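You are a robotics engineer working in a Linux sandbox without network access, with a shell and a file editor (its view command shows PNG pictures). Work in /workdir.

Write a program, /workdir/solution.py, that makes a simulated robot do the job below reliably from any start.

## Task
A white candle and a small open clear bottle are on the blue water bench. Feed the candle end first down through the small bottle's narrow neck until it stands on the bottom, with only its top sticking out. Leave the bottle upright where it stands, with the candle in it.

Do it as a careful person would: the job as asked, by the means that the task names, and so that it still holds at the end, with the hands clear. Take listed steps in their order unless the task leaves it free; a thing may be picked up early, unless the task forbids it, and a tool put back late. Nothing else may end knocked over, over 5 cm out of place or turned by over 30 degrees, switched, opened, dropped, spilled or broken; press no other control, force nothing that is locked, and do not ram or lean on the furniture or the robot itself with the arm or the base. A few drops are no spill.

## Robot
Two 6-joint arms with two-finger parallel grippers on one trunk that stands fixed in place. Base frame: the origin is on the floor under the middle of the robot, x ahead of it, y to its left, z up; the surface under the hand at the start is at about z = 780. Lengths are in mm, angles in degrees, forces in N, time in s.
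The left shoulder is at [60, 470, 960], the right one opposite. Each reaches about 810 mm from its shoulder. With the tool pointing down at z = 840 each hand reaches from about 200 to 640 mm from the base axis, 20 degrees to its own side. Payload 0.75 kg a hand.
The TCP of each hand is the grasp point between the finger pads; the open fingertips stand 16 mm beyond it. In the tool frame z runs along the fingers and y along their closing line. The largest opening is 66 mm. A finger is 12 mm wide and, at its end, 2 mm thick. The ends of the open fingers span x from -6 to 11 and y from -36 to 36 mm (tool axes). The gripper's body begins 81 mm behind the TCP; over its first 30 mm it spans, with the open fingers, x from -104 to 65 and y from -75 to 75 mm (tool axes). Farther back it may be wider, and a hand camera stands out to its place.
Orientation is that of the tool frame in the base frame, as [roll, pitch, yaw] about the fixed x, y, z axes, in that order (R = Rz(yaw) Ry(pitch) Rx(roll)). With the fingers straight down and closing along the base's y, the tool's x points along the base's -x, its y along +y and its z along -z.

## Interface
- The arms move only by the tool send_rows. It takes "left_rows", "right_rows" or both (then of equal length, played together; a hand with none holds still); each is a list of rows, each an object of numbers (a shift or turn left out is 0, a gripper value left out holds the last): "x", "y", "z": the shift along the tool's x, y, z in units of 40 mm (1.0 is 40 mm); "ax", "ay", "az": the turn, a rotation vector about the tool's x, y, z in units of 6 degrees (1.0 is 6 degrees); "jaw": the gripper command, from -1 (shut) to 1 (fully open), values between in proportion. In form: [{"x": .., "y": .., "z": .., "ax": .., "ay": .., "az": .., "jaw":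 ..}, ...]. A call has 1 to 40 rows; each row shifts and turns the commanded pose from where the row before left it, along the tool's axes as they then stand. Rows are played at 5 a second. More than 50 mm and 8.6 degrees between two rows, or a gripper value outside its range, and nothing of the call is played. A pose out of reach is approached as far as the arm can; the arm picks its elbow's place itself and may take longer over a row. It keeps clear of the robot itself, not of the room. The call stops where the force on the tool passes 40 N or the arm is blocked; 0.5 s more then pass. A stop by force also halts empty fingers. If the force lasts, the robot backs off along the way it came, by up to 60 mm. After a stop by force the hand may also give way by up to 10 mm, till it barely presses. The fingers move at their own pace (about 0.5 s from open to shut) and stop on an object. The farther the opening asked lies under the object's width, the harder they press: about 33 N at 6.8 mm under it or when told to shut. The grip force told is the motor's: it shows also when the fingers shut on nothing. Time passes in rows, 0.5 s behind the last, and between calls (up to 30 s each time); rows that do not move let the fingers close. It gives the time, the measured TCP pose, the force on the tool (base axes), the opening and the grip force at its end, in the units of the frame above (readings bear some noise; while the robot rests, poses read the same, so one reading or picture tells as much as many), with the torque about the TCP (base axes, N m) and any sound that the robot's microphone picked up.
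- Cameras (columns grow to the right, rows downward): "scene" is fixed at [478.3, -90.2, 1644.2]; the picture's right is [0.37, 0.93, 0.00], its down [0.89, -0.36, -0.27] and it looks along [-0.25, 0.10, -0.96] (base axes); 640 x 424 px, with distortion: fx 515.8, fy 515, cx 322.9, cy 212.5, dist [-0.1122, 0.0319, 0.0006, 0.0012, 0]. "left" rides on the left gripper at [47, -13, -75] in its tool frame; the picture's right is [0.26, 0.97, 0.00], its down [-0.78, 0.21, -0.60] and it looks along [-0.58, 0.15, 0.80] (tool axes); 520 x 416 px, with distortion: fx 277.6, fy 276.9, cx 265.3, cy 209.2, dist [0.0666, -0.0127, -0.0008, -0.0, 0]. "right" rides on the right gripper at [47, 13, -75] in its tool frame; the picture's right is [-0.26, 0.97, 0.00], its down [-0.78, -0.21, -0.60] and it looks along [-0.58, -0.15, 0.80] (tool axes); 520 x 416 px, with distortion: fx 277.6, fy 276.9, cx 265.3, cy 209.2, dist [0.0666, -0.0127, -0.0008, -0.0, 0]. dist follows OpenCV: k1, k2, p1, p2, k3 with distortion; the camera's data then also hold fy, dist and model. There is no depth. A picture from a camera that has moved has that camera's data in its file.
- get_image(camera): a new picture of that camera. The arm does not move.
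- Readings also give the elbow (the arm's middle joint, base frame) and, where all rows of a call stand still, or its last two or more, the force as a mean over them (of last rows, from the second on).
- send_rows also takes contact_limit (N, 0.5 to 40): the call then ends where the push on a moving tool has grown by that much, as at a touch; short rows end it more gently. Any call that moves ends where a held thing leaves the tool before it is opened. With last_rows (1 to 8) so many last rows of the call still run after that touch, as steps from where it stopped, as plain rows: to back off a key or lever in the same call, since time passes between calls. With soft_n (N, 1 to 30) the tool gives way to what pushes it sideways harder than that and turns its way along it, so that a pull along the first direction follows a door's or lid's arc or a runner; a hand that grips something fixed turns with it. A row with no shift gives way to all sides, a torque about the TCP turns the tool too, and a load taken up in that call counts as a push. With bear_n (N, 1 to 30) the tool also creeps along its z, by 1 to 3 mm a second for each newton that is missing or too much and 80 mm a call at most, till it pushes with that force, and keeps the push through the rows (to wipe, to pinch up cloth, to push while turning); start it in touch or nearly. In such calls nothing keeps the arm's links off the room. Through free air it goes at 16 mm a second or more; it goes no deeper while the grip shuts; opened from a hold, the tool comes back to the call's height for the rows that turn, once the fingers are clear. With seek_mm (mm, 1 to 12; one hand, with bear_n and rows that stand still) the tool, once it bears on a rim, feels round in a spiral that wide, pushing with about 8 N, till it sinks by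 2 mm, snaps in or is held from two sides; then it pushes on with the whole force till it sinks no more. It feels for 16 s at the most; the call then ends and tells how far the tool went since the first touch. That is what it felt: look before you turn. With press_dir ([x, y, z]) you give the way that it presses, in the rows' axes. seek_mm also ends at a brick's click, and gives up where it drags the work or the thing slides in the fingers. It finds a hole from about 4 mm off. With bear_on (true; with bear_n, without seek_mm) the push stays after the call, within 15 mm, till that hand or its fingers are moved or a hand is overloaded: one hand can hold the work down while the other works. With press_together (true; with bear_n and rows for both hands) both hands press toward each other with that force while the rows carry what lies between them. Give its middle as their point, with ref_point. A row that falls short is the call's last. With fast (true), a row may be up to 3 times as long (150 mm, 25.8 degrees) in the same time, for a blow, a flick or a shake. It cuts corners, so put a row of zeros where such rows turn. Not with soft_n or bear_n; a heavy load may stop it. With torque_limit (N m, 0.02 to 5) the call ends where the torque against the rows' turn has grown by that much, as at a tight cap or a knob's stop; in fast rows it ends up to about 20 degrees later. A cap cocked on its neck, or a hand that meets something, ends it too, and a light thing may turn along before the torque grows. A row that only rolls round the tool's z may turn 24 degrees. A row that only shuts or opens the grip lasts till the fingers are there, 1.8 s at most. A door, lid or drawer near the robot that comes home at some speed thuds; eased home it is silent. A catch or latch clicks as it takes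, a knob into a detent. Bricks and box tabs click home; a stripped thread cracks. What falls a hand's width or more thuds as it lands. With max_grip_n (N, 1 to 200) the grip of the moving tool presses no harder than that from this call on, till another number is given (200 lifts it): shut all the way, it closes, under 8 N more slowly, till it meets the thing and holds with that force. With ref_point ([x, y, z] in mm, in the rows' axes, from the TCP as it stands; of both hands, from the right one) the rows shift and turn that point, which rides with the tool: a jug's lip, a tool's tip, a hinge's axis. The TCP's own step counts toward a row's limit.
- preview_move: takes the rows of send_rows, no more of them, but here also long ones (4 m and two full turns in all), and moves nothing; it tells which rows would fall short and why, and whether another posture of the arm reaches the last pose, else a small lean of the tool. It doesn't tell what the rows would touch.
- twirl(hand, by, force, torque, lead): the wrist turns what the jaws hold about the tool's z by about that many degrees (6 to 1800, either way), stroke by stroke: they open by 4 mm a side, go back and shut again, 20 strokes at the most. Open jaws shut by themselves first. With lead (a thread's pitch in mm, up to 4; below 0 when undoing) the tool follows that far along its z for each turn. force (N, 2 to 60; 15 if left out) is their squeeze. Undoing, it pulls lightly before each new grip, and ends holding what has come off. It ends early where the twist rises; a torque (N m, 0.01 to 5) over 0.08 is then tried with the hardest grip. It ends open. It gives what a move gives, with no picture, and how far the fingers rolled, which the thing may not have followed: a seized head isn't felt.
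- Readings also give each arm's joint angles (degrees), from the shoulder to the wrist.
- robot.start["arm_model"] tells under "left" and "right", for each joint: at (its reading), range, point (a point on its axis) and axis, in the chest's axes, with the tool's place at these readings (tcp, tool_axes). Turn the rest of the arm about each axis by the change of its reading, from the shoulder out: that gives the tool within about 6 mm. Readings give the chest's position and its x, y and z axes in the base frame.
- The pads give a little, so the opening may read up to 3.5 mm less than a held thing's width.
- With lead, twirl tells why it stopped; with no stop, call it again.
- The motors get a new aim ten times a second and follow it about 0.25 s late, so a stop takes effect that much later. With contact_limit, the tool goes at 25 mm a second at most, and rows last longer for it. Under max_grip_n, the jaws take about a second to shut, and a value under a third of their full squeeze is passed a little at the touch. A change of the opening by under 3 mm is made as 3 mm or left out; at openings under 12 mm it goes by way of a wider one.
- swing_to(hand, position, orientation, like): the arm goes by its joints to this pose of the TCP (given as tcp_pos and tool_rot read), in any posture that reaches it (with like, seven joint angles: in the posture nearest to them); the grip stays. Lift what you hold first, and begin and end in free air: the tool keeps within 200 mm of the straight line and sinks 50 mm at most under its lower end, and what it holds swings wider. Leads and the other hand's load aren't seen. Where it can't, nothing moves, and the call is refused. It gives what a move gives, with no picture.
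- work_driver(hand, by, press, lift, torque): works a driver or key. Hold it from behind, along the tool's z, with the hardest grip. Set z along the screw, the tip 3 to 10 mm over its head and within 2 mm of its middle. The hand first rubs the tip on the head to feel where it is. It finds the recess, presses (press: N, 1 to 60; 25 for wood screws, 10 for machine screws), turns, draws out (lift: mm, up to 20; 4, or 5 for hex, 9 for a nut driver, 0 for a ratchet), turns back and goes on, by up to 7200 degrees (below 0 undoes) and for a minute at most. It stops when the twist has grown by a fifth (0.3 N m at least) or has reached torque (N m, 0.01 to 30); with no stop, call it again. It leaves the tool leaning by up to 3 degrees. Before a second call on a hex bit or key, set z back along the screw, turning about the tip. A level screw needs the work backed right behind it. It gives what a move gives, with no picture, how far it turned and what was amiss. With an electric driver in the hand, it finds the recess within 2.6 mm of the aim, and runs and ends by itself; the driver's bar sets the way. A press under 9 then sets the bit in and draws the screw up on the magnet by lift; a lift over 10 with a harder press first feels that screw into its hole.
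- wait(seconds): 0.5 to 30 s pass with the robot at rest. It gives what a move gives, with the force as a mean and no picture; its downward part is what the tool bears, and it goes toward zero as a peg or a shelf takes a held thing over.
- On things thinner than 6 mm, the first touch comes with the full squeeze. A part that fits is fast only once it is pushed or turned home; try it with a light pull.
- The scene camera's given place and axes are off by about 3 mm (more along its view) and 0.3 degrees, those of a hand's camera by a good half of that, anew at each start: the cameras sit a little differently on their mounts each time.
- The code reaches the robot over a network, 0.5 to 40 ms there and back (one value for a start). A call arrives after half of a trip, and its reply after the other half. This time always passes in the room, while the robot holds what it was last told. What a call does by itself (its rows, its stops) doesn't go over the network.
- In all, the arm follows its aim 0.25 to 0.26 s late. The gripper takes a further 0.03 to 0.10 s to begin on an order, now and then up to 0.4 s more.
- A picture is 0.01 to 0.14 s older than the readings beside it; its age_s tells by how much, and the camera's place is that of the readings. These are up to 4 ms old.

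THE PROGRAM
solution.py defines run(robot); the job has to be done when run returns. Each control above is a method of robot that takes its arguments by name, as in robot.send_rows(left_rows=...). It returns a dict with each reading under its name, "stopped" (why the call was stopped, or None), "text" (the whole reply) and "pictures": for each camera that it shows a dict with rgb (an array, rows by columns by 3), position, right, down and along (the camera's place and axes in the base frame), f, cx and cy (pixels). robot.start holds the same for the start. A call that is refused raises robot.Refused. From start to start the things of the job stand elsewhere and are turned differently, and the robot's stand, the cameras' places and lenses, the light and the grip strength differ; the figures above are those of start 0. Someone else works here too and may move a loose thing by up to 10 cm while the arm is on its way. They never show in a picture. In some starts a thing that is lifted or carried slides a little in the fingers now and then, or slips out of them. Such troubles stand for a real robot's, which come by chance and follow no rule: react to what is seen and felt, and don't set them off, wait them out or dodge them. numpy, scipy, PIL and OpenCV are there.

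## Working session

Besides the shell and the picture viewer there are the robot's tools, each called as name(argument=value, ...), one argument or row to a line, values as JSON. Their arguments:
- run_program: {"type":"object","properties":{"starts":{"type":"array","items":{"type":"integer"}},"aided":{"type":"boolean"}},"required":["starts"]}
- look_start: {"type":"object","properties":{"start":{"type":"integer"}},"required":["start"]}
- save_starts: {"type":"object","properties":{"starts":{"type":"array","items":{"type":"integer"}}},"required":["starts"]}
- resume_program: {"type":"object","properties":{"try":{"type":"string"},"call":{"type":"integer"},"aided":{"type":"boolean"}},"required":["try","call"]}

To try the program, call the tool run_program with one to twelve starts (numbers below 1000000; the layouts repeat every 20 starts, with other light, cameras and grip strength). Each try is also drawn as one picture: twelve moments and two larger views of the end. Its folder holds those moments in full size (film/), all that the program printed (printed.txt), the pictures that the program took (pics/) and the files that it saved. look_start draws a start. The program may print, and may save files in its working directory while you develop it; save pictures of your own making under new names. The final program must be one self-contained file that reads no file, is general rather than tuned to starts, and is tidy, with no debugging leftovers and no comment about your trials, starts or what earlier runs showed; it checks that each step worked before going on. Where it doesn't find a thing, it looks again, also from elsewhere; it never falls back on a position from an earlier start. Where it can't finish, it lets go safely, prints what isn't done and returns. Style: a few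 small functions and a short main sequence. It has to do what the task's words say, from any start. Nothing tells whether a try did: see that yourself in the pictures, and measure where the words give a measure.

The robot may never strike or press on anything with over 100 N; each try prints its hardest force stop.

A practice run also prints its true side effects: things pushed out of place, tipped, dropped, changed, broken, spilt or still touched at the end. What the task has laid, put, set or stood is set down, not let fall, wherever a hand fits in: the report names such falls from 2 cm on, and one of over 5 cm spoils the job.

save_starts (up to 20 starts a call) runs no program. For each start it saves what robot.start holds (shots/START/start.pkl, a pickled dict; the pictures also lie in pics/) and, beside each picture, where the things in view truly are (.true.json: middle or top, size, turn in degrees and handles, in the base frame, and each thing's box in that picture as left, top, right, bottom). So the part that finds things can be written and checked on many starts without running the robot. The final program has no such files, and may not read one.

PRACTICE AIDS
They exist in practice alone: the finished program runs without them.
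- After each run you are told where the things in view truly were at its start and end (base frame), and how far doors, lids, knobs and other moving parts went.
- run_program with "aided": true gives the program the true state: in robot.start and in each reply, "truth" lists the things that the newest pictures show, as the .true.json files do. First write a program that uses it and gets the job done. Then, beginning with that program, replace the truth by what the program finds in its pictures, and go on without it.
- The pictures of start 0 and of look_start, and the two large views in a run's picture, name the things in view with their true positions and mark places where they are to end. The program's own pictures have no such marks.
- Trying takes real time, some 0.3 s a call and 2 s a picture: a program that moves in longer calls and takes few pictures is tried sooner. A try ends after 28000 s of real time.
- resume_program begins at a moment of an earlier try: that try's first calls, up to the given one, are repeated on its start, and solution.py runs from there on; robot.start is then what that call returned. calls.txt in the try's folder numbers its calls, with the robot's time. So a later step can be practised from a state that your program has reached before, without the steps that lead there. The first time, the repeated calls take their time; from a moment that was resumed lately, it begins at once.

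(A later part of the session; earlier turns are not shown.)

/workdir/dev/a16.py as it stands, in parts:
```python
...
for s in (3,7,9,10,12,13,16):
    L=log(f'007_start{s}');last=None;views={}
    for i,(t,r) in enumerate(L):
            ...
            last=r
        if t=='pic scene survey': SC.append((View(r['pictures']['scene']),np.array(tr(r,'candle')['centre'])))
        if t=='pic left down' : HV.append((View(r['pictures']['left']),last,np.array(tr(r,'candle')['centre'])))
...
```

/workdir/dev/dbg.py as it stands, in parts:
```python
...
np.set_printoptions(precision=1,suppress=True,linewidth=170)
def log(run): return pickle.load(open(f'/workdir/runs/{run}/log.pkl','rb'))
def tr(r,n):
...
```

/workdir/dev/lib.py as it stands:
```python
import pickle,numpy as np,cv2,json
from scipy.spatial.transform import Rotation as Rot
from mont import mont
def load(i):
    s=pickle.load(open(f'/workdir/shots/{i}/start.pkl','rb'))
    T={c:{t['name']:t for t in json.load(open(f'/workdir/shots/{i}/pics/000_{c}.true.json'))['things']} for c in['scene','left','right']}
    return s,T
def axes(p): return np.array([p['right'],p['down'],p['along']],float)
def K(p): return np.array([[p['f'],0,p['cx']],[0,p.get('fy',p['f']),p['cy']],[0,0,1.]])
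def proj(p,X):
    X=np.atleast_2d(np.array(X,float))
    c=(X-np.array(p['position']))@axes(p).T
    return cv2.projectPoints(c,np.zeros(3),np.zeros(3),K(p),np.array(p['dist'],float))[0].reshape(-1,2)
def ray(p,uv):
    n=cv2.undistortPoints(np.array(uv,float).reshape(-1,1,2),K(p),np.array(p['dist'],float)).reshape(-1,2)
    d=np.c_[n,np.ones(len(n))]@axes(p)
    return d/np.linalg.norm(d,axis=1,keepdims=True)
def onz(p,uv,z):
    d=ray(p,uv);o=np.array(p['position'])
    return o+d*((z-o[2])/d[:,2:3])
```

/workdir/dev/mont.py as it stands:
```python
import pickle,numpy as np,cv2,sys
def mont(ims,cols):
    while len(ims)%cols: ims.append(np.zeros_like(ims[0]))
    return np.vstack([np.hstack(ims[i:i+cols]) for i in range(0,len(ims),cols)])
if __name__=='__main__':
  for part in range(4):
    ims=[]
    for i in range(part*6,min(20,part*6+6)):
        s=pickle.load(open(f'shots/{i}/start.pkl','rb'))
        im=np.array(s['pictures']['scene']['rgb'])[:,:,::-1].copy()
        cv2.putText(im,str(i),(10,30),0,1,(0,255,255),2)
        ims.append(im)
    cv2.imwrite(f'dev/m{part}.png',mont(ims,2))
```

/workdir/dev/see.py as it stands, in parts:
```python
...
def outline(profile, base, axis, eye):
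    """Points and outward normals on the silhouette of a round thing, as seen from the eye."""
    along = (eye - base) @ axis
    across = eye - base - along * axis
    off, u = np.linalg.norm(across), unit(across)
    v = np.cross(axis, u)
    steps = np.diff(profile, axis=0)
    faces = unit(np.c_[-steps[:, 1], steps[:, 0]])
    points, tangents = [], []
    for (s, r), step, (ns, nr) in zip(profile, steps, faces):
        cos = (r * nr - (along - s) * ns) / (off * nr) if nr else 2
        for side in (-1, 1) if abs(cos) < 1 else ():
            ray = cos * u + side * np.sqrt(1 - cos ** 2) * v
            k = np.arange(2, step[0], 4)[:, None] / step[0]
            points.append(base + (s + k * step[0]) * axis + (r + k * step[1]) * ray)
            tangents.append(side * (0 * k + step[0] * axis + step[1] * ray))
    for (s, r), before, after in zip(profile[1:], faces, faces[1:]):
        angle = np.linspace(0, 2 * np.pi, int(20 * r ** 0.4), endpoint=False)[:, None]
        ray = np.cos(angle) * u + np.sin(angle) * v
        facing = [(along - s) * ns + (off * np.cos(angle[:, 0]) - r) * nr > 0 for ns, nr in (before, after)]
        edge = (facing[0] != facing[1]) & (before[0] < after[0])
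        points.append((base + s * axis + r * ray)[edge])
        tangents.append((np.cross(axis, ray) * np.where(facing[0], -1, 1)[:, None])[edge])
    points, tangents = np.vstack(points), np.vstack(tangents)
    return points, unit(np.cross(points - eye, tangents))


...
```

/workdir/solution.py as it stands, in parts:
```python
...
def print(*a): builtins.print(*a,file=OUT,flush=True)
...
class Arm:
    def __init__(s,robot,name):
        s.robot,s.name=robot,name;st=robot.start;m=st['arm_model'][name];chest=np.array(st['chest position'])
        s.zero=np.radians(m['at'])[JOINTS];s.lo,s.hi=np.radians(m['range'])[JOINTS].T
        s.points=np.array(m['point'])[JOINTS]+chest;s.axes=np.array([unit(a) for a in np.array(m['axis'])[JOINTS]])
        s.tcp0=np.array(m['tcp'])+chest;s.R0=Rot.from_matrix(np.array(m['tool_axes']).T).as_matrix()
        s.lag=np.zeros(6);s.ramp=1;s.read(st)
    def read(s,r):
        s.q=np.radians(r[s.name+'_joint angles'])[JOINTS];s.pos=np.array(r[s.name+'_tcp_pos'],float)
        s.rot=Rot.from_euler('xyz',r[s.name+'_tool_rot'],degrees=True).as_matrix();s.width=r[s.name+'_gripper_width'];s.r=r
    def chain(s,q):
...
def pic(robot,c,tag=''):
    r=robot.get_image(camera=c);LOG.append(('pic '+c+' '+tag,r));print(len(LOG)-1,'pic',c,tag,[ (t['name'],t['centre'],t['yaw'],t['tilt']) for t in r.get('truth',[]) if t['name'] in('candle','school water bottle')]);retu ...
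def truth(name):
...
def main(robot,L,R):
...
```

```bash
cd /workdir/dev; cat > main.py <<'E'
"""Feeds a candle, end first, into a small bottle: one hand holds it, the other hand's camera guides it."""
import cv2
import numpy as np
from scipy.ndimage import map_coordinates
from scipy.spatial.transform import Rotation

UP = np.array([0.0, 0.0, 1.0])
BENCH, FLOOR, RIM = 780.0, 784.0, 940.0  # heights of the bench, the bottle's inner bottom and its mouth
CANDLE = np.array([[0, 0], [0, 10.5], [184, 10.5], [202, 2], [202, 0]])  # (way along the axis, radius)
BOTTLE = np.array([[0, 0], [0, 32.6], [110, 32.6], [138, 20], [160, 20], [160, 0]])
HOLD = 176.0  # from the candle's flat end to the fingers, which so stay above the bottle's mouth
ROOM = 12.0  # least gap between the gripper's body and the bottle
JOINTS = [0, 1, 3, 4, 5, 6]
PLAY = np.radians([0.1, 1.1, 0.38, 0.1, 0.14, 0.1])  # by how much friction keeps each joint behind its aim


class Trouble(Exception):
    """A step did not work."""


# ---------------------------------------------------------------- geometry

def unit(vector):
    return np.asarray(vector, float) / np.linalg.norm(vector, axis=-1, keepdims=True)


def apart(a, b):
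    """Level distance between two points."""
    return np.hypot(*(a - b)[:2])


def heading(degrees):
    return np.array([np.cos(np.radians(degrees)), np.sin(np.radians(degrees)), 0.0])


def turn(vector):
    return Rotation.from_rotvec(vector).as_matrix()


def turn_vector(rotation):
    return Rotation.from_matrix(rotation).as_rotvec()


def swing(a, b):
    """The least rotation that takes direction a to direction b."""
    return Rotation.from_quat(np.r_[np.cross(a, b), 1 + a @ b]).as_matrix()


def frame(z, x):
    """The tool's axes, with the fingers along z and the camera on the side of x."""
    y = unit(np.cross(z, x))
    return np.c_[np.cross(y, unit(z)), y, unit(z)]


# ---------------------------------------------------------------- seeing

class View:
    """A picture with its camera, and layers that tell how much each pixel looks like bench, wax or glass."""

    def __init__(self, picture, slack):
        self.slack = slack  # degrees by which the camera's given axes may be off
        self.eye = np.array(picture["position"], float)
        self.axes = np.array([picture[key] for key in ("right", "down", "along")], float)
        self.focal = np.array([picture["f"], picture.get("fy", picture["f"])])
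        self.centre = np.array([picture["cx"], picture["cy"]])
        self.dist = np.array(picture.get("dist", np.zeros(5)), float)
        r, g, b = np.log(cv2.GaussianBlur(np.float32(picture["rgb"]), (0, 0), 0.8) + 4).transpose(2, 0, 1)
        red, yellow = r - g, g - b
        blue = (red < -0.12) & (red > -0.4) & (np.abs(yellow) < 0.12) & (g > 4.5)
        cast = np.median([red[blue], yellow[blue]], axis=1) if blue.mean() > 0.03 else (-0.21, 0.01)
        red, yellow, lit = red - cast[0], yellow - cast[1], np.clip((g - 4.1) / 0.4, 0, 1)
        self.layers = {
            "bench": lit * np.exp(-(red / 0.15) ** 2 - (yellow / 0.12) ** 2),
            "wax": lit * np.exp(-((red - 0.21) / 0.13) ** 2 - ((yellow - 0.07) / 0.18) ** 2),
            "glass": lit * np.exp(-((red - 0.055) / 0.11) ** 2 - ((yellow - 0.085) / 0.06) ** 2),
        }

    def project(self, points):
        seen = (points - self.eye) @ self.axes.T
        xy = seen[..., :2] / np.maximum(seen[..., 2:], 1)
        r2 = np.minimum((xy ** 2).sum(-1, keepdims=True), 2)
        k1, k2, p1, p2, k3 = self.dist
        skew = np.array([p2, p1])
        xy = xy * (1 + r2 * (k1 + r2 * (k2 + r2 * k3)) + 2 * (xy @ skew)[..., None]) + r2 * skew
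        return xy * self.focal + self.centre

    def sample(self, layer, points):
        """The layer's values at points in space; NaN outside the picture."""
        pixels = self.project(points)
        return map_coordinates(self.layers[layer], [pixels[..., 1], pixels[..., 0]], order=1, cval=np.nan)

    def patches(self, layer, height):
        """Middle, long axis, length and breadth of each patch in the layer, were it lying at that height."""
        mask = cv2.morphologyEx(np.uint8(self.layers[layer] > 0.5), cv2.MORPH_OPEN, np.ones((3, 3)))
        for contour in cv2.findContours(mask, cv2.RETR_LIST, cv2.CHAIN_APPROX_NONE)[0]:
            if cv2.contourArea(contour) > 150:
                flat = cv2.undistortPoints((contour - self.centre) / self.focal, np.eye(3), self.dist)[:, 0]
                rays = np.c_[flat, np.ones(len(flat))] @ self.axes
                points = self.eye + rays * (height - self.eye[2]) / np.minimum(rays[:, 2:], -0.05)
                middle, sides, angle = cv2.minAreaRect(np.float32(points[:, :2]))
                if 150 < middle[0] < 600 and abs(middle[1]) < 500:
                    yield np.r_[middle, height], heading(angle + 90 * (sides[1] > sides[0])), max(sides), min(sides)


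def outline(profile, base, axis, eye):
    """Points and outward normals on the silhouette of a round thing, as seen from the eye."""
    along = (eye - base) @ axis
    across = eye - base - along * axis
    off, u = np.linalg.norm(across), unit(across)
    v = np.cross(axis, u)
    steps = np.diff(profile, axis=0)
    faces = unit(np.c_[-steps[:, 1], steps[:, 0]])
    points, tangents = [], []
    for (s, r), step, (ns, nr) in zip(profile, steps, faces):
        cos = (r * nr - (along - s) * ns) / (off * nr) if nr else 2
        for side in (-1, 1) if abs(cos) < 1 else ():
            ray = cos * u + side * np.sqrt(1 - cos ** 2) * v
            k = np.arange(2, step[0], 4)[:, None] / step[0]
            points.append(base + (s + k * step[0]) * axis + (r + k * step[1]) * ray)
            tangents.append(side * (0 * k + step[0] * axis + step[1] * ray))
    for (s, r), before, after in zip(profile[1:], faces, faces[1:]):
        angle = np.linspace(0, 2 * np.pi, int(20 * r ** 0.4), endpoint=False)[:, None]
        ray = np.cos(angle) * u + np.sin(angle) * v
        facing = [(along - s) * ns + (off * np.cos(angle[:, 0]) - r) * nr > 0 for ns, nr in (before, after)]
        edge = (facing[0] != facing[1]) & (before[0] < after[0])
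        points.append((base + s * axis + r * ray)[edge])
        tangents.append((np.cross(axis, ray) * np.where(facing[0], -1, 1)[:, None])[edge])
    points = np.vstack(points)
    return points, unit(np.cross(points - eye, np.vstack(tangents)))


def edges(view, layer, points, normals, reach):
    """How many pixels outside each outline point the layer falls most steeply, by how much, and a pixel's size."""
    pixel = np.linalg.norm(points - view.eye, axis=1) / view.focal[0]
    t = np.arange(-reach - 2.5, reach + 2.6, 0.5)
    line = view.sample(layer, points[:, None] + (normals * pixel[:, None])[:, None] * t[:, None])
    fall = np.nan_to_num(line[:, :-10] - line[:, 10:]) + np.nan_to_num(line[:, 3:-7] - line[:, 7:-3])
    peak = fall.max(1, keepdims=True)
    near = np.abs(np.arange(fall.shape[1]) - fall.argmax(1)[:, None]) < 5
    weight = np.maximum(fall - 0.7 * peak, 0) * near + 1e-9
    return weight @ t[5:-5] / weight.sum(1), np.where(np.isnan(line[:, len(t) // 2]), np.nan, peak[:, 0] / 2), pixel


def rough_fit(views, layer, profile, base, axis, pivot, sigma):
    """The shift and turn, sought at random, that put most of the layer inside the outline and least outside."""
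    random, best, width = np.random.default_rng(0), np.zeros((1, 6)), sigma
    shapes = [[part[::2] for part in outline(profile, base, axis, view.eye)] for view in views]
    for gap in (6, 5, 4, 3):
        tries = best[0] + random.normal(size=(700, 6)) * width
        rots, score = turn(tries[:, 3:]).transpose(0, 2, 1), -0.008 * ((tries / sigma) ** 2).sum(1)
        for view, (points, normals) in zip(views, shapes):
            depth = np.minimum(gap * np.linalg.norm(points - view.eye, axis=1) / view.focal[0], profile[1, 1])
            inner, outer = (view.sample(layer, (points + k * depth[:, None] * normals - pivot) @ rots + pivot
                                        + tries[:, None, :3]) for k in (-1, 1))
            score += np.nan_to_num(inner - outer).mean(1)
        best = tries[np.argsort(-score)[:25]]
        width = 0.7 * best.std(0) + 0.03 * sigma
    return best[0]


def fit(views, layer, profile, base, axis, pivot, shift, degrees):
    """Shifts a round thing and turns it about the pivot, by about so much, till its outline lies on the edges.

    Gives its base, its axis, and the share of its outline that matches."""
    sigma = np.r_[np.broadcast_to(shift, 3), np.radians(np.broadcast_to(degrees, 3))]
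    x = rough_fit(views, layer, profile, base, axis, pivot, sigma)
    for reach in (8, 6, 4, 3, 3):
        rot, centre = turn(x[3:]), pivot + x[:3]
        rows, gaps, shares = [], [], []
        for view in views:
            points, normals = outline(profile, rot @ (base - pivot) + centre, rot @ axis, view.eye)
            gap, strength, pixel = edges(view, layer, points, normals, reach)
            found = strength > 0.2
            rows.append((np.c_[normals, np.cross(points - centre, normals)] / pixel[:, None])[found])
            gaps.append(gap[found])
            shares.append((found & (np.abs(gap) < 1.5)).sum() / max(np.isfinite(strength).sum(), len(gap) / 2))
        rows, gaps, change = np.vstack(rows), np.concatenate(gaps), np.zeros(6)
        for _ in range(4):
            weighted = rows.T / (1 + ((gaps - rows @ change) / (reach / 3)) ** 2)
            change = np.linalg.solve(weighted @ rows + np.diag(sigma ** -2), weighted @ gaps - x / sigma ** 2)
        x = x + change
    rot = turn(x[3:])
    return rot @ (base - pivot) + pivot + x[:3], rot @ axis, min(shares)


def find_candle(view):
    """The flat end and the direction to the wick of the lying candle, or None."""
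    fits = [fit([view], "wax", CANDLE, middle - 98 * axis, axis, middle, [6, 6, 3 * view.slack], [view.slack, view.slack, 2])
            for middle, way, length, breadth in view.patches("wax", BENCH + 9)
            if 150 < length < 280 and 10 < breadth < 40 for axis in (way, -way)]
    base, axis, match = max(fits, key=lambda found: found[2], default=(None, None, 0))
    return (np.r_[base[:2], BENCH + 9], unit(axis * [1, 1, 0])) if match > 0.9 else None


def find_bottle(view):
    """The foot of the standing bottle, or None."""
    fits = [fit([view], "glass", BOTTLE, middle - 75 * UP, UP, middle, [10, 10, 3 * view.slack], view.slack)
            for middle, _, length, breadth in view.patches("glass", BENCH + 75)
            if 50 < length < 320 and 45 < breadth < 130]
    foot, _, match = max(fits, key=lambda found: found[2], default=(None, None, 0))
    return np.r_[foot[:2], BENCH] if match > 0.55 else None


# ---------------------------------------------------------------- moving

class Arm:
    """One arm: straight moves that allow for the joints' friction, its fingers and its camera."""

    def __init__(self, robot, name):
        model, chest = robot.start["arm_model"][name], np.array(robot.start["chest position"])
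        self.robot, self.name, self.side = robot, name, 1 if name == "left" else -1
        self.zero, self.limits = np.radians(model["at"])[JOINTS], np.radians(model["range"])[JOINTS].T
        self.points, self.axes = np.array(model["point"])[JOINTS] + chest, unit(np.array(model["axis"])[JOINTS])
        self.tool = np.array(model["tcp"]) + chest, Rotation.from_matrix(np.transpose(model["tool_axes"])).as_matrix()
        self.lead = np.zeros(6)
        self.read(robot.start)

    def read(self, reply):
        self.joints = np.radians(reply[self.name + "_joint angles"])[JOINTS]
        self.pos, self.rot = self.chain(self.joints)[:2]
        self.pos = np.array(reply[self.name + "_tcp_pos"], float)
        self.rot = Rotation.from_euler("xyz", reply[self.name + "_tool_rot"], degrees=True).as_matrix()
        self.width = reply[self.name + "_gripper_width"]

    def chain(self, joints):
        """The tool's place and axes, and the joints' places and axes."""
        rot, shift, points, axes = np.eye(3), np.zeros(3), [], []
        for point, axis, step in zip(self.points, self.axes, turn(self.axes * (joints - self.zero)[:, None])):
            points.append(rot @ point + shift)
            axes.append(rot @ axis)
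            rot, shift = rot @ step, shift + rot @ (point - step @ point)
        return rot @ self.tool[0] + shift, rot @ self.tool[1], np.array(points), np.array(axes)

    def solve(self, pos, rot, joints):
        for _ in range(40):
            now_pos, now_rot, points, axes = self.chain(joints)
            error = np.r_[pos - now_pos, 200 * turn_vector(rot @ now_rot.T)]
            if np.linalg.norm(error) < 0.05:
                return joints
            slope = np.c_[np.cross(axes, now_pos - points), 200 * axes]
            step = np.linalg.solve(slope @ slope.T + 25 * np.eye(6), slope @ error)
            joints = np.clip(joints + step * min(1, 0.3 / np.abs(step).max()), *(self.limits + [[0.05], [-0.05]]))
        raise Trouble(f"the {self.name} arm does not reach {pos.round()}")

    def path(self, pos, rot, step):
        """Joint angles along the straight way to the pose."""
        start_pos, start_rot = self.chain(self.joints)[:2]
        vector, path = turn_vector(rot @ start_rot.T), [self.joints]
        count = int(max(np.linalg.norm(pos - start_pos) / step, np.degrees(np.linalg.norm(vector)) / 6)) + 1
        for k in np.arange(1, count + 1) / count:
            path.append(self.solve(start_pos + k * (pos - start_pos), turn(k * vector) @ start_rot, path[-1]))
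        return path[1:]

    def rows(self, path):
        """Rows that aim each joint a little ahead of the path, the way it is going."""
        at, aims = self.joints, [self.joints + self.lead]
        for joints in path:
            going = np.abs(joints - at) > np.radians(0.08)
            self.lead = np.where(going, np.sign(joints - at) * PLAY, self.lead)
            aims += [at + self.lead] * (len(aims) == 1)
            at = np.where(going, joints, at)
            aims.append(at + self.lead)
        poses = [self.chain(aim)[:2] for aim in aims]
        for (pos, rot), (next_pos, next_rot) in zip(poses, poses[1:]):
            vector = turn_vector(rot.T @ next_rot)
            count = int(max(np.linalg.norm(next_pos - pos) / 48, np.degrees(np.linalg.norm(vector)) / 8.3)) + 1
            for k in range(count):
                values = np.r_[(next_pos - pos) @ rot @ turn(vector * k / count) / 40, np.degrees(vector) / 6] / count
                yield dict(zip(("x", "y", "z", "ax", "ay", "az"), values.tolist()))
        yield {"x": 0.0}

    def send(self, rows):
        for first in range(0, len(rows), 40):
            reply = self.robot.send_rows(**{self.name + "_rows": rows[first:first + 40]})
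            self.read(reply)
            if reply["stopped"]:
                self.lead = np.zeros(6)
                raise Trouble(reply["stopped"])

    def move(self, pos, rot=None, within=15.0, step=25.0):
        """Goes straight to the pose, and corrects till it is that near."""
        pos, rot = np.asarray(pos, float), self.rot if rot is None else rot
        for _ in range(3):
            self.send(list(self.rows(self.path(pos, rot, step))))
            if np.linalg.norm(self.pos - pos) < within:
                return

    def rise(self, height):
        if self.pos[2] < height - 10:
            self.move(np.r_[self.pos[:2], height])

    def sink(self, pos, rot=None):
        """Goes gently to a pose that may lie a little beyond a touch; tells whether it was held up."""
        self.move(pos, rot, within=np.inf, step=5)
        return self.pos[2] > pos[2] + 3

    def open(self, width):
        self.send([{"jaw": width / 33 - 1}])

    def holds(self):
        return 14 < self.width < 24

    def look(self):
        return View(self.robot.get_image(camera=self.name)["pictures"][self.name], 3.0)

    def bearing(self, point):
        """The direction in degrees from the shoulder to the point."""
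        return np.degrees(np.arctan2(*(point - self.points[0])[1::-1]))

    def park(self, x=260, y=330):
        self.rise(1060)
        self.move([x, self.side * y, 1080], frame(-UP, heading(180)))


# ---------------------------------------------------------------- the job

def views_of_bench(robot, arms):
    """The fixed camera's view, then views from the hands at several places."""
    yield View(robot.get_image(camera="scene")["pictures"]["scene"], 0.5)
    for y in (250, 120):
        for arm in arms:
            arm.park(200, y)
            yield arm.look()


def survey(robot, arms):
    """The bottle's foot, the lying candle (None if there is none), and the view that showed the candle."""
    bottle = candle = shown = None
    for arm in arms:
        arm.park()
    for view in views_of_bench(robot, arms):
        bottle = find_bottle(view) if bottle is None else bottle
        if candle is None:
            candle, shown = find_candle(view), view
        if bottle is not None and candle is not None:
            break
    if bottle is None:
        raise Trouble("no standing bottle is to be seen")
    return bottle, candle, shown


def watch(watcher, bottle, bearing):
    """A view of the bottle from aside, set right by the bottle's standing upright; None if it is not there."""
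    way = heading(-watcher.side * bearing)
    place = bottle - 190 * way + 280 * UP
    if np.linalg.norm(watcher.pos - place) > 15:
        watcher.move(place, frame(0.18 * way - UP, -way))
    view = watcher.look()
    foot, axis, match = fit([view], "glass", BOTTLE, bottle, UP, watcher.pos, 6, 4)
    level = swing(axis, UP)
    if match < 0.7 or apart(watcher.pos + level @ (foot - watcher.pos), bottle) > 35:
        return None
    view.eye, view.axes = bottle + level @ (view.eye - foot), view.axes @ level.T
    return view


def watch_twice(watcher, bottle):
    """Two such views from different sides, the nearer first."""
    bearings = sorted((10, 60), key=lambda b: apart(watcher.pos, bottle - 190 * heading(-watcher.side * b)))
    views = [watch(watcher, bottle, bearing) for bearing in bearings]
    return None if None in views else views


def gap(grip, axis, bottle):
    """The gap between the bottle and the body of a gripper that stands over grip with its camera toward axis."""
    x, y = (bottle - grip) @ axis, (bottle - grip) @ np.cross(UP, axis)
    return np.hypot(np.maximum(np.abs(x + 15) - 90, 0), np.maximum(np.abs(y) - 75, 0)) - 33


def close_look(holder, base, axis):
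    """The lying candle as the hand's camera sees it, and the tool's axes that stand square to it."""
    view = holder.look()
    seen, way, match = fit([view], "wax", CANDLE, base, axis, holder.pos, 8, 4)
    if match < 0.7 or apart(seen + 100 * way, base + 100 * axis) > 45:
        raise Trouble("the candle is not where it was")
    level = swing(way, unit(way * [1, 1, 0]))
    return holder.pos + level @ (seen - holder.pos), level @ way, frame(-UP @ level, way)


def pick(holder, watcher, candle, bottle, hold):
    """Grips the lying candle that far from its flat end, the fingertips on the bench."""
    (base, axis), rot = candle, frame(-UP, candle[1])
    holder.open(46)
    holder.move(base + hold * axis + 190 * UP, rot)
    base, axis, rot = close_look(holder, base, axis)
    if watch(watcher, bottle, 60) is None:
        raise Trouble("the bottle is not where it was")
    for height in (865, 820, 820, 820):
        holder.move(np.r_[(base + hold * axis)[:2], height], rot, within=2.5 if height < 850 else 15)
        base, axis, rot = close_look(holder, base, axis)
        if height < 850 and apart(base + hold * axis, holder.pos) < 5:
            break
    grip = base + hold * axis
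    for height in (790, 786, 782):
        if holder.sink(np.r_[grip[:2], height], rot):
            break
    base, axis, _ = close_look(holder, base, axis)
    if abs((holder.pos - base) @ axis - hold) > 6:
        raise Trouble("the fingers came down beside their place on the candle")
    holder.open(0)
    if not holder.holds():
        raise Trouble("the fingers missed the candle")


def lay_down(holder, pos, rot):
    holder.move(pos + 15 * UP, rot)
    holder.sink(pos - 4 * UP, rot)
    holder.open(46)
    holder.rise(980)


def make_room(holder, watcher, candle, bottle, view):
    """Lays the candle a little aside, on free bench, where the gripper can take its top without touching the bottle."""
    base, axis = candle
    holds = [hold for hold in (100, 80, 120, 60, 140, 40, 25) if gap(base + hold * axis, axis, bottle) > ROOM]
    if not holds:
        raise Trouble("the candle lies too close to the bottle to be taken")
    shifts = np.mgrid[-120:121:10, -120:121:10, 0:1].reshape(3, -1).T
    spots = shifts[:, None] + np.mgrid[-10:200:10, -25:26:10].reshape(2, -1).T @ [axis, np.cross(UP, axis)]
    own = (np.abs(spots @ axis - 100) < 115) & (np.abs(spots @ np.cross(UP, axis)) < 25)
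    taken = 1 - (own | (view.sample("bench", base + spots) > 0.4)).mean(1)
    lack = sum(np.maximum(ROOM + 15 - gap(base + shifts + hold * axis, axis, bottle), 0) for hold in (holds[0], HOLD))
    shift = shifts[np.argmin(np.linalg.norm(shifts, axis=1) + 1000 * taken + 5 * lack)]
    pick(holder, watcher, candle, bottle, holds[0])
    pos, rot = holder.pos, holder.rot
    holder.move(pos + 20 * UP, rot, within=5)
    lay_down(holder, pos + shift, rot)


def stand_up(holder, bottle, trail):
    """Lifts the candle above the bottle's mouth and turns its flat end down; notes the poses in the trail."""
    way = heading(holder.bearing(bottle) - holder.side * 22)  # aslant, so that the wrist is not stretched straight
    spot = holder.pos * [1, 1, 0]
    for pose in ((spot + 1000 * UP, holder.rot), (spot + (RIM + 45 + HOLD) * UP, frame(way, UP))):
        trail.append((holder.pos, holder.rot))
        holder.move(*pose)
    trail.append((holder.pos, holder.rot))


def measure(views, base, axis):
    """The held candle's flat end and axis, from what the views show of it above the bottle's mouth."""
    sunk = (RIM - base[2]) / axis[2]
    shown = CANDLE if sunk < 0 else np.vstack([[sunk, CANDLE[1, 1]], CANDLE[2:]])
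    pivot = base + (HOLD if sunk < 0 else (HOLD + sunk) / 2) * axis
    return fit(views, "wax", shown, base, axis, pivot, *((8, 5) if sunk < 0 else (4, 2)))


def next_height(base, axis, bottle):
    """To which height the candle's end may go next, going by how well it is in line with the bottle's neck."""
    off = apart(base + max(RIM - base[2], 0) * axis, bottle)
    if base[2] < RIM - 6 and off < 10:
        return base[2] - 50 if base[2] > FLOOR + 65 else FLOOR + 10 if base[2] > FLOOR + 20 else FLOOR - 4
    if base[2] < RIM + 18 and off < 3 and axis[2] > np.cos(np.radians(2)):
        return RIM - 18
    return RIM + 12 if off < 15 else RIM + 28


def feed(robot, holder, watcher, bottle):
    """Brings the candle in line with the bottle and lowers it, look by look, till it stands on the bottom."""
    grip, height = np.array([[-HOLD, 0, 8], [1, 0, 0]]), RIM + 45  # its end and its axis in the tool's frame
    home = holder.pos
    for _ in range(20):
        rot = swing(holder.rot @ grip[1], UP) @ holder.rot
        pos = np.r_[bottle[:2], height] - rot @ grip[0]
        if height > RIM:
            holder.rise(pos[2])
            holder.move(pos, rot, within=2 if height < RIM + 20 else 15)
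        else:
            holder.sink(pos, rot)
        views = watch_twice(watcher, bottle)
        if views is None:
            holder.rise(home[2])
            holder.move(home)
            watcher.park()
            bottle = next((b for b in map(find_bottle, views_of_bench(robot, [watcher])) if b is not None), None)
            if bottle is None:
                raise Trouble("no standing bottle is to be seen")
            watcher.park()
            height = RIM + 45
            continue
        base, axis, match = measure(views, holder.pos + holder.rot @ grip[0], holder.rot @ grip[1])
        if match < 0.4:
            raise Trouble("the held candle is not to be seen over the bottle")
        grip = np.array([base - holder.pos, axis]) @ holder.rot
        if height < FLOOR and base[2] < FLOOR + 5:
            return bottle
        height = next_height(base, axis, bottle)
    raise Trouble("the candle does not go down into the bottle")


def let_go(holder):
    holder.open(66)
    holder.move(holder.pos - 70 * holder.rot[:, 2] + 10 * UP)
    holder.rise(1150)


def stands_in(watcher, bottle):
    """Whether the bottle is upright, with the candle's top as far out of it as when it stands on the bottom."""
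    views = watch_twice(watcher, bottle)
    if views is None:
        return False
    base, axis, match = measure(views, np.r_[bottle[:2], FLOOR], UP)
    return match > 0.6 and abs(base[2] - FLOOR) < 8 and apart(base + (RIM - FLOOR) * axis, bottle) < 12


def put_back(holder, trail):
    """Takes a candle that is still held back the way it came, and frees the hand."""
    if holder.holds() and trail:
        holder.rise(trail[-1][0][2])
        for pose in trail[:0:-1]:
            holder.move(*pose)
        lay_down(holder, *trail[0])
    holder.open(66)


def attempt(robot, holder, watcher, trail):
    """One go at the job from whatever state the bench is in; tells whether the job is done."""
    bottle, candle, view = survey(robot, (holder, watcher))
    if candle is None:
        holder.park()
    elif gap(candle[0] + HOLD * candle[1], candle[1], bottle) < ROOM:
        make_room(holder, watcher, candle, bottle, view)
        return False
    else:
        pick(holder, watcher, candle, bottle, HOLD)
        stand_up(holder, bottle, trail)
        bottle = feed(robot, holder, watcher, bottle)
        let_go(holder)
    if not stands_in(watcher, bottle):
        raise Trouble("the candle is not to be seen standing in the bottle")
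    return True


def run(robot):
    holder, watcher = Arm(robot, "left"), Arm(robot, "right")
    problem = "there is no room to take the candle"
    for _ in range(8):
        trail = []
        try:
            if attempt(robot, holder, watcher, trail):
                problem = None
                break
        except (Trouble, robot.Refused) as trouble:
            problem = trouble
            put_back(holder, trail)
    watcher.park()
    holder.park()
    print(f"Not done: {problem}." if problem else "The candle stands in the bottle.")
E
cat > wrap.py <<'E'


# ======================= dev wrapper
import pickle as _pk, builtins as _bi, traceback as _tb
np.set_printoptions(precision=1, suppress=True, linewidth=200)
_LOG = []; _OUT = open('out.txt', 'w')
def _say(*a): _bi.print(len(_LOG) - 1, *a, file=_OUT, flush=True)
class _Proxy:
    def __init__(s, robot): s._r = robot; s.start = robot.start; s.Refused = robot.Refused; _LOG.append(('start', dict(robot.start))); s.last = {}
    def __getattr__(s, n):
        def f(**kw):
            r = getattr(s._r, n)(**kw); _LOG.append((('pic ' + kw['camera']) if n == 'get_image' else n, dict(r)))
            for t in r.get('truth') or []:
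                if t['name'] in ('candle', 'school water bottle'):
                    v = (t['centre'], t['yaw'], t['tilt'])
                    if s.last.get(t['name']) != v and (n == 'get_image' or t['name'] != 'candle'): _say('   TRUTH', t['name'][:6], *v); s.last[t['name']] = v
            return r
        return f
def _short(x):
    if isinstance(x, np.ndarray): return str(x.round(2) * 100 if x.shape == (3,) and abs(np.linalg.norm(x) - 1) < 1e-3 else x) if x.size <= 3 else 'M'
    if isinstance(x, (tuple, list)): return '(' + ' '.join(map(_short, x)) + ')'
    if isinstance(x, (float, np.floating)): return '%.2f' % x
    return str(x) if isinstance(x, (int, bool, np.bool_, str, type(None))) else type(x).__name__
def _trace(name, enter=False):
    g = globals()[name]
    def f(*a, **k):
        if enter: _say('==', name)
        r = g(*a, **k)
        if not enter: _say('  ', name, '->', _short(r))
        return r
    globals()[name] = f
for _n in ('find_candle', 'find_bottle', 'close_look', 'measure', 'next_height', 'stands_in'): _trace(_n)
for _n in ('survey', 'pick', 'make_room', 'stand_up', 'feed', 'let_go', 'put_back'): _trace(_n, True)
_fit = fit
def fit(views, layer, *a):
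    r = _fit(views, layer, *a); _FITS.append((len(_LOG) - 1, layer, a, r, [(v.eye, v.axes) for v in views])); return r
_FITS = []
_move = Arm.move
def _mv(s, pos, rot=None, **k):
    n = len(_LOG); rot_ = s.rot if rot is None else rot
    _move(s, pos, rot, **k)
    _say('move', s.name[0], np.array(pos, float), 'calls', len(_LOG) - n, 'err', s.pos - pos, np.degrees(turn_vector(s.rot @ rot_.T)), 'w', s.width, 'F', _LOG[-1][1][s.name + '_wrist_force'], 't', _LOG[-1][1]['t'])
Arm.move = _mv
_init = Trouble.__init__
def _ti(s, *a): _init(s, *a); _say('TROUBLE', *a)
Trouble.__init__ = _ti
_run = run
def run(robot):
    try: _run(_Proxy(robot))
    except Exception: _say(_tb.format_exc()); raise
    finally: _pk.dump(_LOG, open('log.pkl', 'wb')); _pk.dump(_FITS, open('fits.pkl', 'wb'))
E
cat > mk.sh <<'E'
cd /workdir; cat dev/main.py dev/wrap.py > solution.py; python3 -m py_compile solution.py && rm -rf __pycache__
E
sh mk.sh
cat > a14.py <<'E'
from lib import *
import main as M, time
np.set_printoptions(precision=1,suppress=True,linewidth=170)
def log(run): return pickle.load(open(f'/workdir/runs/{run}/log.pkl','rb'))
Q=[];_f=M.fit
def f(v,l,*a): r=_f(v,l,*a);Q.append('%.2f'%r[2]);return r
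M.fit=f
def rep(name,p,T,sl=0.5):
    v=M.View(p,sl);Q.clear();c=M.find_candle(v);s=f'{name:10s} C '+' '.join(sorted(Q)[::-1][:4]);Q.clear()
    if c and 'candle' in T: s+=f" err {(c[0]+100*c[1]-T['candle']['centre'])[:2]} ax {c[1][:2]*100}"
    b=M.find_bottle(v);s+=' | B '+' '.join(sorted(Q)[::-1][:3])
    if b is not None and 'school water bottle' in T: s+=f" err {(b-T['school water bottle']['centre'])[:2]}"
    print(s)
for i in range(20):
    s,T=load(i);rep(f'shot{i}',s['pictures']['scene'],{**T['left'],**T['right'],**T['scene']})
for s in (1,3,5,6,7,8,9,10,12,13,16,19):
    for t,r in log(f'007_start{s}'):
        if t in('pic scene survey','pic scene lost'): rep(f'{s} {t[10:]}',r['pictures']['scene'],{x['name']:x for x in r['truth']})
E
python3 a14.py
```

```text
shot0      C 1.00 0.73 err [-3.3 -1.1] ax [  -0.4 -100. ] | B 0.83 err [-3.  -1.4]
shot1      C  | B 0.88 err [ 3.2 -0.1]
shot2      C 0.86 0.72 | B 0.76 err [-0.8 -2. ]
shot3      C 1.00 0.80 err [-5.  -4.4] ax [   0.1 -100. ] | B 0.70 err [-5.2 -4.9]
shot4      C 1.00 0.81 err [2.9 1.6] ax [  -0.1 -100. ] | B 0.70 err [ 3.7 -0.5]
shot5      C  | B 0.73 0.13 err [-1.3  2.3]
shot6      C  | B 0.74 err [2.6 6.9]
shot7      C 1.00 0.80 err [2.3 0.5] ax [   0.2 -100. ] | B 0.87 err [4.  0.8]
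shot8      C 1.00 0.84 err [ 2.6 -1.1] ax [  -0.1 -100. ] | B 
shot9      C 0.71 0.65 | B 0.72 err [ 1.  -1.6]
shot10     C  | B 0.87 err [ 6.9 -4.1]
shot11     C  | B 0.45
shot12     C 0.91 0.81 err [-2.8  3.2] ax [   0.9 -100. ] | B 0.57 0.34 err [-1.9  2.2]
shot13     C 1.00 0.81 err [1.9 3. ] ax [  -0.5 -100. ] | B 0.79 err [1.  2.6]
shot14     C  | B 0.83 err [-1.8 -2.8]
shot15     C 1.00 0.80 err [1.9 2.1] ax [  -0.2 -100. ] | B 0.84 err [1.1 1.6]
shot16     C 1.00 0.81 err [-1.3 -0.3] ax [   0. -100.] | B 0.79 err [-0.2 -0.2]
shot17     C 1.00 0.81 err [ 0.9 -1.2] ax [  -0. -100.] | B 0.57 err [3.8 0.6]
shot18     C 0.64 0.60 | B 0.85 err [ 7.7 -3.4]
shot19     C 1.00 0.73 err [3.9 2.2] ax [  -0.9 -100. ] | B 0.78 err [2.1 0.6]
1 survey   C 1.00 0.81 err [1.8 2. ] ax [   0.4 -100. ] | B 0.88 err [ 3.4 -0.1]
3 survey   C 1.00 0.81 err [-5.  -4.5] ax [  -0. -100.] | B 0.73 err [-5.3 -5.2]
5 survey   C 1.00 0.75 err [-1.9  2.4] ax [  -0.4 -100. ] | B 0.74 0.43 err [-0.5  1.9]
5 lost     C  | B 0.74 0.05 err [-2.1  2.5]
6 survey   C 1.00 0.83 err [1.2 7.8] ax [   0.1 -100. ] | B 0.74 err [2.4 6.8]
6 lost     C  | B 0.74 err [2.7 6.8]
7 survey   C 1.00 0.86 err [2.3 0.5] ax [   0.2 -100. ] | B 0.85 err [3.6 0.8]
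8 survey   C 1.00 0.84 err [ 2.5 -1.4] ax [  -0.1 -100. ] | B 0.86 0.18 err [ 2.2 -2.6]
9 survey   C 1.00 0.74 err [ 1.1 -1.3] ax [  -0.1 -100. ] | B 0.77 err [ 0.7 -1.3]
10 survey  C 1.00 0.81 err [ 7.3 -1.3] ax [  -0.3 -100. ] | B 0.88 err [ 6.8 -4.1]
12 survey  C 1.00 0.80 err [-2.5  3.4] ax [   0.1 -100. ] | B 0.72 0.39 err [-4.8  2.9]
13 survey  C 1.00 0.81 err [1.8 3.1] ax [  -0.5 -100. ] | B 0.78 err [0.9 2.5]
16 survey  C 1.00 0.80 err [-1.3 -0.3] ax [  -0. -100.] | B 0.83 err [-0.3 -0.4]
19 survey  C 1.00 0.74 err [3.9 2. ] ax [  -1.2 -100. ] | B 0.79 err [1.9 0.6]
19 lost    C  | B 0.79 err [1.9 0.6]
```

run_program(
  starts=[3,5,16],
  aided=true,
)

```text
start 3: the program crashed; ended at 38 s after 30 calls; force stops 0; side effects: none; picture: runs/008_start3/film.png
truly, at the start (base frame, mm): candle middle [420.0, 120.0, 789.0], turned 0.0 degrees; school bottle top [402.0, -97.0, 784.0], turned -100.0 degrees; school water bottle middle [402.0, -97.0, 860.0], turned -100.0 degrees; urn tap lever middle [535.0, -290.0, 953.0], turned to 0.0 degrees (shut 0.0, open 60.0); hand-wash bucket tap middle [595.0, 370.0, 1009.0], turned to 0.0 degrees (shut 0.0, open 90.0); bottle cap middle [400.0, -220.0, 788.0], turned -90.0 degrees; catch basin middle [520.0, 370.0, 815.0], turned 134.0 degrees; urn heat dial middle [582.0, -230.0, 831.0], turned to 180.0 degrees (shut 180.0, open 0.0); bottled water with its pump middle [707.0, 40.0, 960.0], turned -90.0 degrees; hand-wash bucket middle [727.0, 370.0, 1080.0], turned -90.0 degrees; blue drinking cup middle [421.0, 570.0, 833.0], turned -12.0 degrees; bucket riser middle [750.0, 370.0, 870.0], turned -90.0 degrees; urn middle [665.0, -290.0, 975.0], turned -90.0 degrees
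truly, at the end (base frame, mm): candle middle [421.0, 118.0, 789.0], turned -1.0 degrees; school bottle top [402.0, -97.0, 784.0], turned -100.0 degrees; school water bottle middle [402.0, -97.0, 860.0], turned -100.0 degrees; urn tap lever middle [535.0, -290.0, 953.0], turned to 0.0 degrees (shut 0.0, open 60.0); bottled water with its pump middle [707.0, 40.0, 960.0], turned -90.0 degrees; bottle cap middle [400.0, -220.0, 788.0], turned -90.0 degrees; urn heat dial middle [582.0, -230.0, 831.0], turned to 180.0 degrees (shut 180.0, open 0.0); hand-wash bucket tap middle [595.0, 370.0, 1009.0], turned to 0.0 degrees (shut 0.0, open 90.0); catch basin middle [520.0, 370.0, 815.0], turned 134.0 degrees; urn middle [665.0, -290.0, 975.0], turned -90.0 degrees
truly, parts that move: urn tap lever turns from 0 (shut) to 60 (open) degrees: 0 at the start, 0 to 0 on the way, 0 at the end; hand-wash bucket tap turns from 0 (shut) to 90 (open) degrees: 0 at the start, 0 to 0 on the way, 0 at the end; urn heat dial turns from 180 (shut) to 0 (open) degrees: 180 at the start, 180 to 180 on the way, 180 at the end
Traceback (most recent call last):
  File "solution.py", line 597, in run
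    try: _run(_Proxy(robot))
         ~~~~^^^^^^^^^^^^^^^
  File "solution.py", line 547, in run
    holder.park()
    ~~~~~~~~~~~^^
  File "solution.py", line 311, in park
    self.rise(1060)
    ~~~~~~~~~^^^^^^
  File "solution.py", line 290, in rise
    self.move(np.r_[self.pos[:2], height])
    ~~~~~~~~~^^^^^^^^^^^^^^^^^^^^^^^^^^^^^
  File "solution.py", line 589, in _mv
    _move(s, pos, rot, **k)
    ~~~~~^^^^^^^^^^^^^^^^^^
  File "solution.py", line 284, in move
    self.send(list(self.rows(self.path(pos, rot, step))))
                             ~~~~~~~~~^^^^^^^^^^^^^^^^
  File "solution.py", line 251, in path
    path.append(self.solve(start_pos + k * (pos - start_pos), turn(k * vector) @ start_rot, path[-1]))
                ~~~~~~~~~~^^^^^^^^^^^^^^^^^^^^^^^^^^^^^^^^^^^^^^^^^^^^^^^^^^^^^^^^^^^^^^^^^^^^^^^^^^^
  File "solution.py", line 243, in solve
    raise Trouble(f"the {self.name} arm does not reach {pos.round()}")
<run_path>.Trouble: the left arm does not reach [ 420.   43. 1001.]

start 5: the program ran to its end; ended at 87 s after 61 calls; force stops 0; side effects: none; picture: runs/008_start5/film.png
truly, at the start (base frame, mm): candle middle [320.0, 70.0, 789.0], turned 0.0 degrees; school bottle top [337.0, -138.0, 784.0], turned -63.0 degrees; school water bottle middle [337.0, -138.0, 860.0], turned -63.0 degrees; bottle cap middle [300.0, -270.0, 788.0], turned -90.0 degrees; urn heat dial middle [482.0, -280.0, 831.0], turned to 180.0 degrees (shut 180.0, open 0.0); hand-wash bucket tap middle [495.0, 320.0, 1009.0], turned to 0.0 degrees (shut 0.0, open 90.0); catch basin middle [420.0, 320.0, 815.0], turned 134.0 degrees; urn middle [565.0, -340.0, 975.0], turned -90.0 degrees; bottled water with its pump middle [607.0, -10.0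, 960.0], turned -90.0 degrees; hand-wash bucket middle [627.0, 320.0, 1080.0], turned -90.0 degrees; bucket riser middle [650.0, 320.0, 870.0], turned -90.0 degrees; blue drinking cup middle [321.0, 520.0, 833.0], turned -12.0 degrees
truly, at the end (base frame, mm): candle middle [340.0, -136.0, 884.0], turned 9.0 degrees; school bottle top [337.0, -138.0, 784.0], turned -63.0 degrees; urn tap lever middle [435.0, -340.0, 953.0], turned to 0.0 degrees (shut 0.0, open 60.0); hand-wash bucket tap middle [495.0, 320.0, 1009.0], turned to 0.0 degrees (shut 0.0, open 90.0); bottle cap middle [300.0, -270.0, 788.0], turned -90.0 degrees; school water bottle middle [337.0, -138.0, 860.0], turned -63.0 degrees; catch basin middle [420.0, 320.0, 815.0], turned 134.0 degrees; blue drinking cup middle [321.0, 520.0, 833.0], turned -12.0 degrees; urn heat dial middle [482.0, -280.0, 831.0], turned to 180.0 degrees (shut 180.0, open 0.0); hand-wash bucket middle [627.0, 320.0, 1080.0], turned -90.0 degrees; urn middle [565.0, -340.0, 975.0], turned -90.0 degrees; bucket riser middle [650.0, 320.0, 870.0], turned -90.0 degrees
truly, parts that move: urn heat dial turns from 180 (shut) to 0 (open) degrees: 180 at the start, 180 to 180 on the way, 180 at the end; hand-wash bucket tap turns from 0 (shut) to 90 (open) degrees: 0 at the start, 0 to 0 on the way, 0 at the end; urn tap lever turns from 0 (shut) to 60 (open) degrees: 0 at the start, 0 to 0 on the way, 0 at the end
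The candle stands in the bottle.

start 16: the program ran to its end; ended at 115 s after 75 calls; force stops 0; side effects: none; picture: runs/008_start16/film.png
truly, at the start (base frame, mm): candle middle [370.0, 170.0, 789.0], turned 0.0 degrees; school bottle top [343.0, 15.0, 784.0], turned 20.0 degrees; hand-wash bucket tap middle [545.0, 420.0, 1009.0], turned to 0.0 degrees (shut 0.0, open 90.0); catch basin middle [470.0, 420.0, 815.0], turned 134.0 degrees; school water bottle middle [343.0, 15.0, 860.0], turned 20.0 degrees; hand-wash bucket middle [677.0, 420.0, 1080.0], turned -90.0 degrees; urn tap lever middle [485.0, -240.0, 953.0], turned to 0.0 degrees (shut 0.0, open 60.0); bottle cap middle [350.0, -170.0, 788.0], turned -90.0 degrees; bucket riser middle [700.0, 420.0, 870.0], turned -90.0 degrees; blue drinking cup middle [371.0, 620.0, 833.0], turned -12.0 degrees; urn heat dial middle [532.0, -180.0, 831.0], turned to 180.0 degrees (shut 180.0, open 0.0); bottled water with its pump middle [657.0, 90.0, 960.0], turned -90.0 degrees; urn middle [615.0, -240.0, 975.0], turned -90.0 degrees; water filter middle [661.0, 760.0, 995.0], turned -90.0 degrees
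truly, at the end (base frame, mm): candle middle [346.0, 17.0, 884.0], turned 15.0 degrees; urn tap lever middle [485.0, -240.0, 953.0], turned to 0.0 degrees (shut 0.0, open 60.0); hand-wash bucket tap middle [545.0, 420.0, 1009.0], turned to 0.0 degrees (shut 0.0, open 90.0); bottle cap middle [350.0, -170.0, 788.0], turned -90.0 degrees; catch basin middle [470.0, 420.0, 815.0], turned 134.0 degrees; urn heat dial middle [532.0, -180.0, 831.0], turned to 180.0 degrees (shut 180.0, open 0.0); blue drinking cup middle [371.0, 620.0, 833.0], turned -12.0 degrees; school water bottle middle [343.0, 15.0, 860.0], turned 20.0 degrees; urn middle [615.0, -240.0, 975.0], turned -90.0 degrees; hand-wash bucket middle [677.0, 420.0, 1080.0], turned -90.0 degrees
truly, parts that move: hand-wash bucket tap turns from 0 (shut) to 90 (open) degrees: 0 at the start, 0 to 0 on the way, 0 at the end; urn tap lever turns from 0 (shut) to 60 (open) degrees: 0 at the start, 0 to 0 on the way, 0 at the end; urn heat dial turns from 180 (shut) to 0 (open) degrees: 180 at the start, 180 to 180 on the way, 180 at the end; water treatment plunger slides from 0 (shut) to 16 (open) mm: -0 at the start, -0 to -0 on the way, -0 at the end
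The candle stands in the bottle.
```

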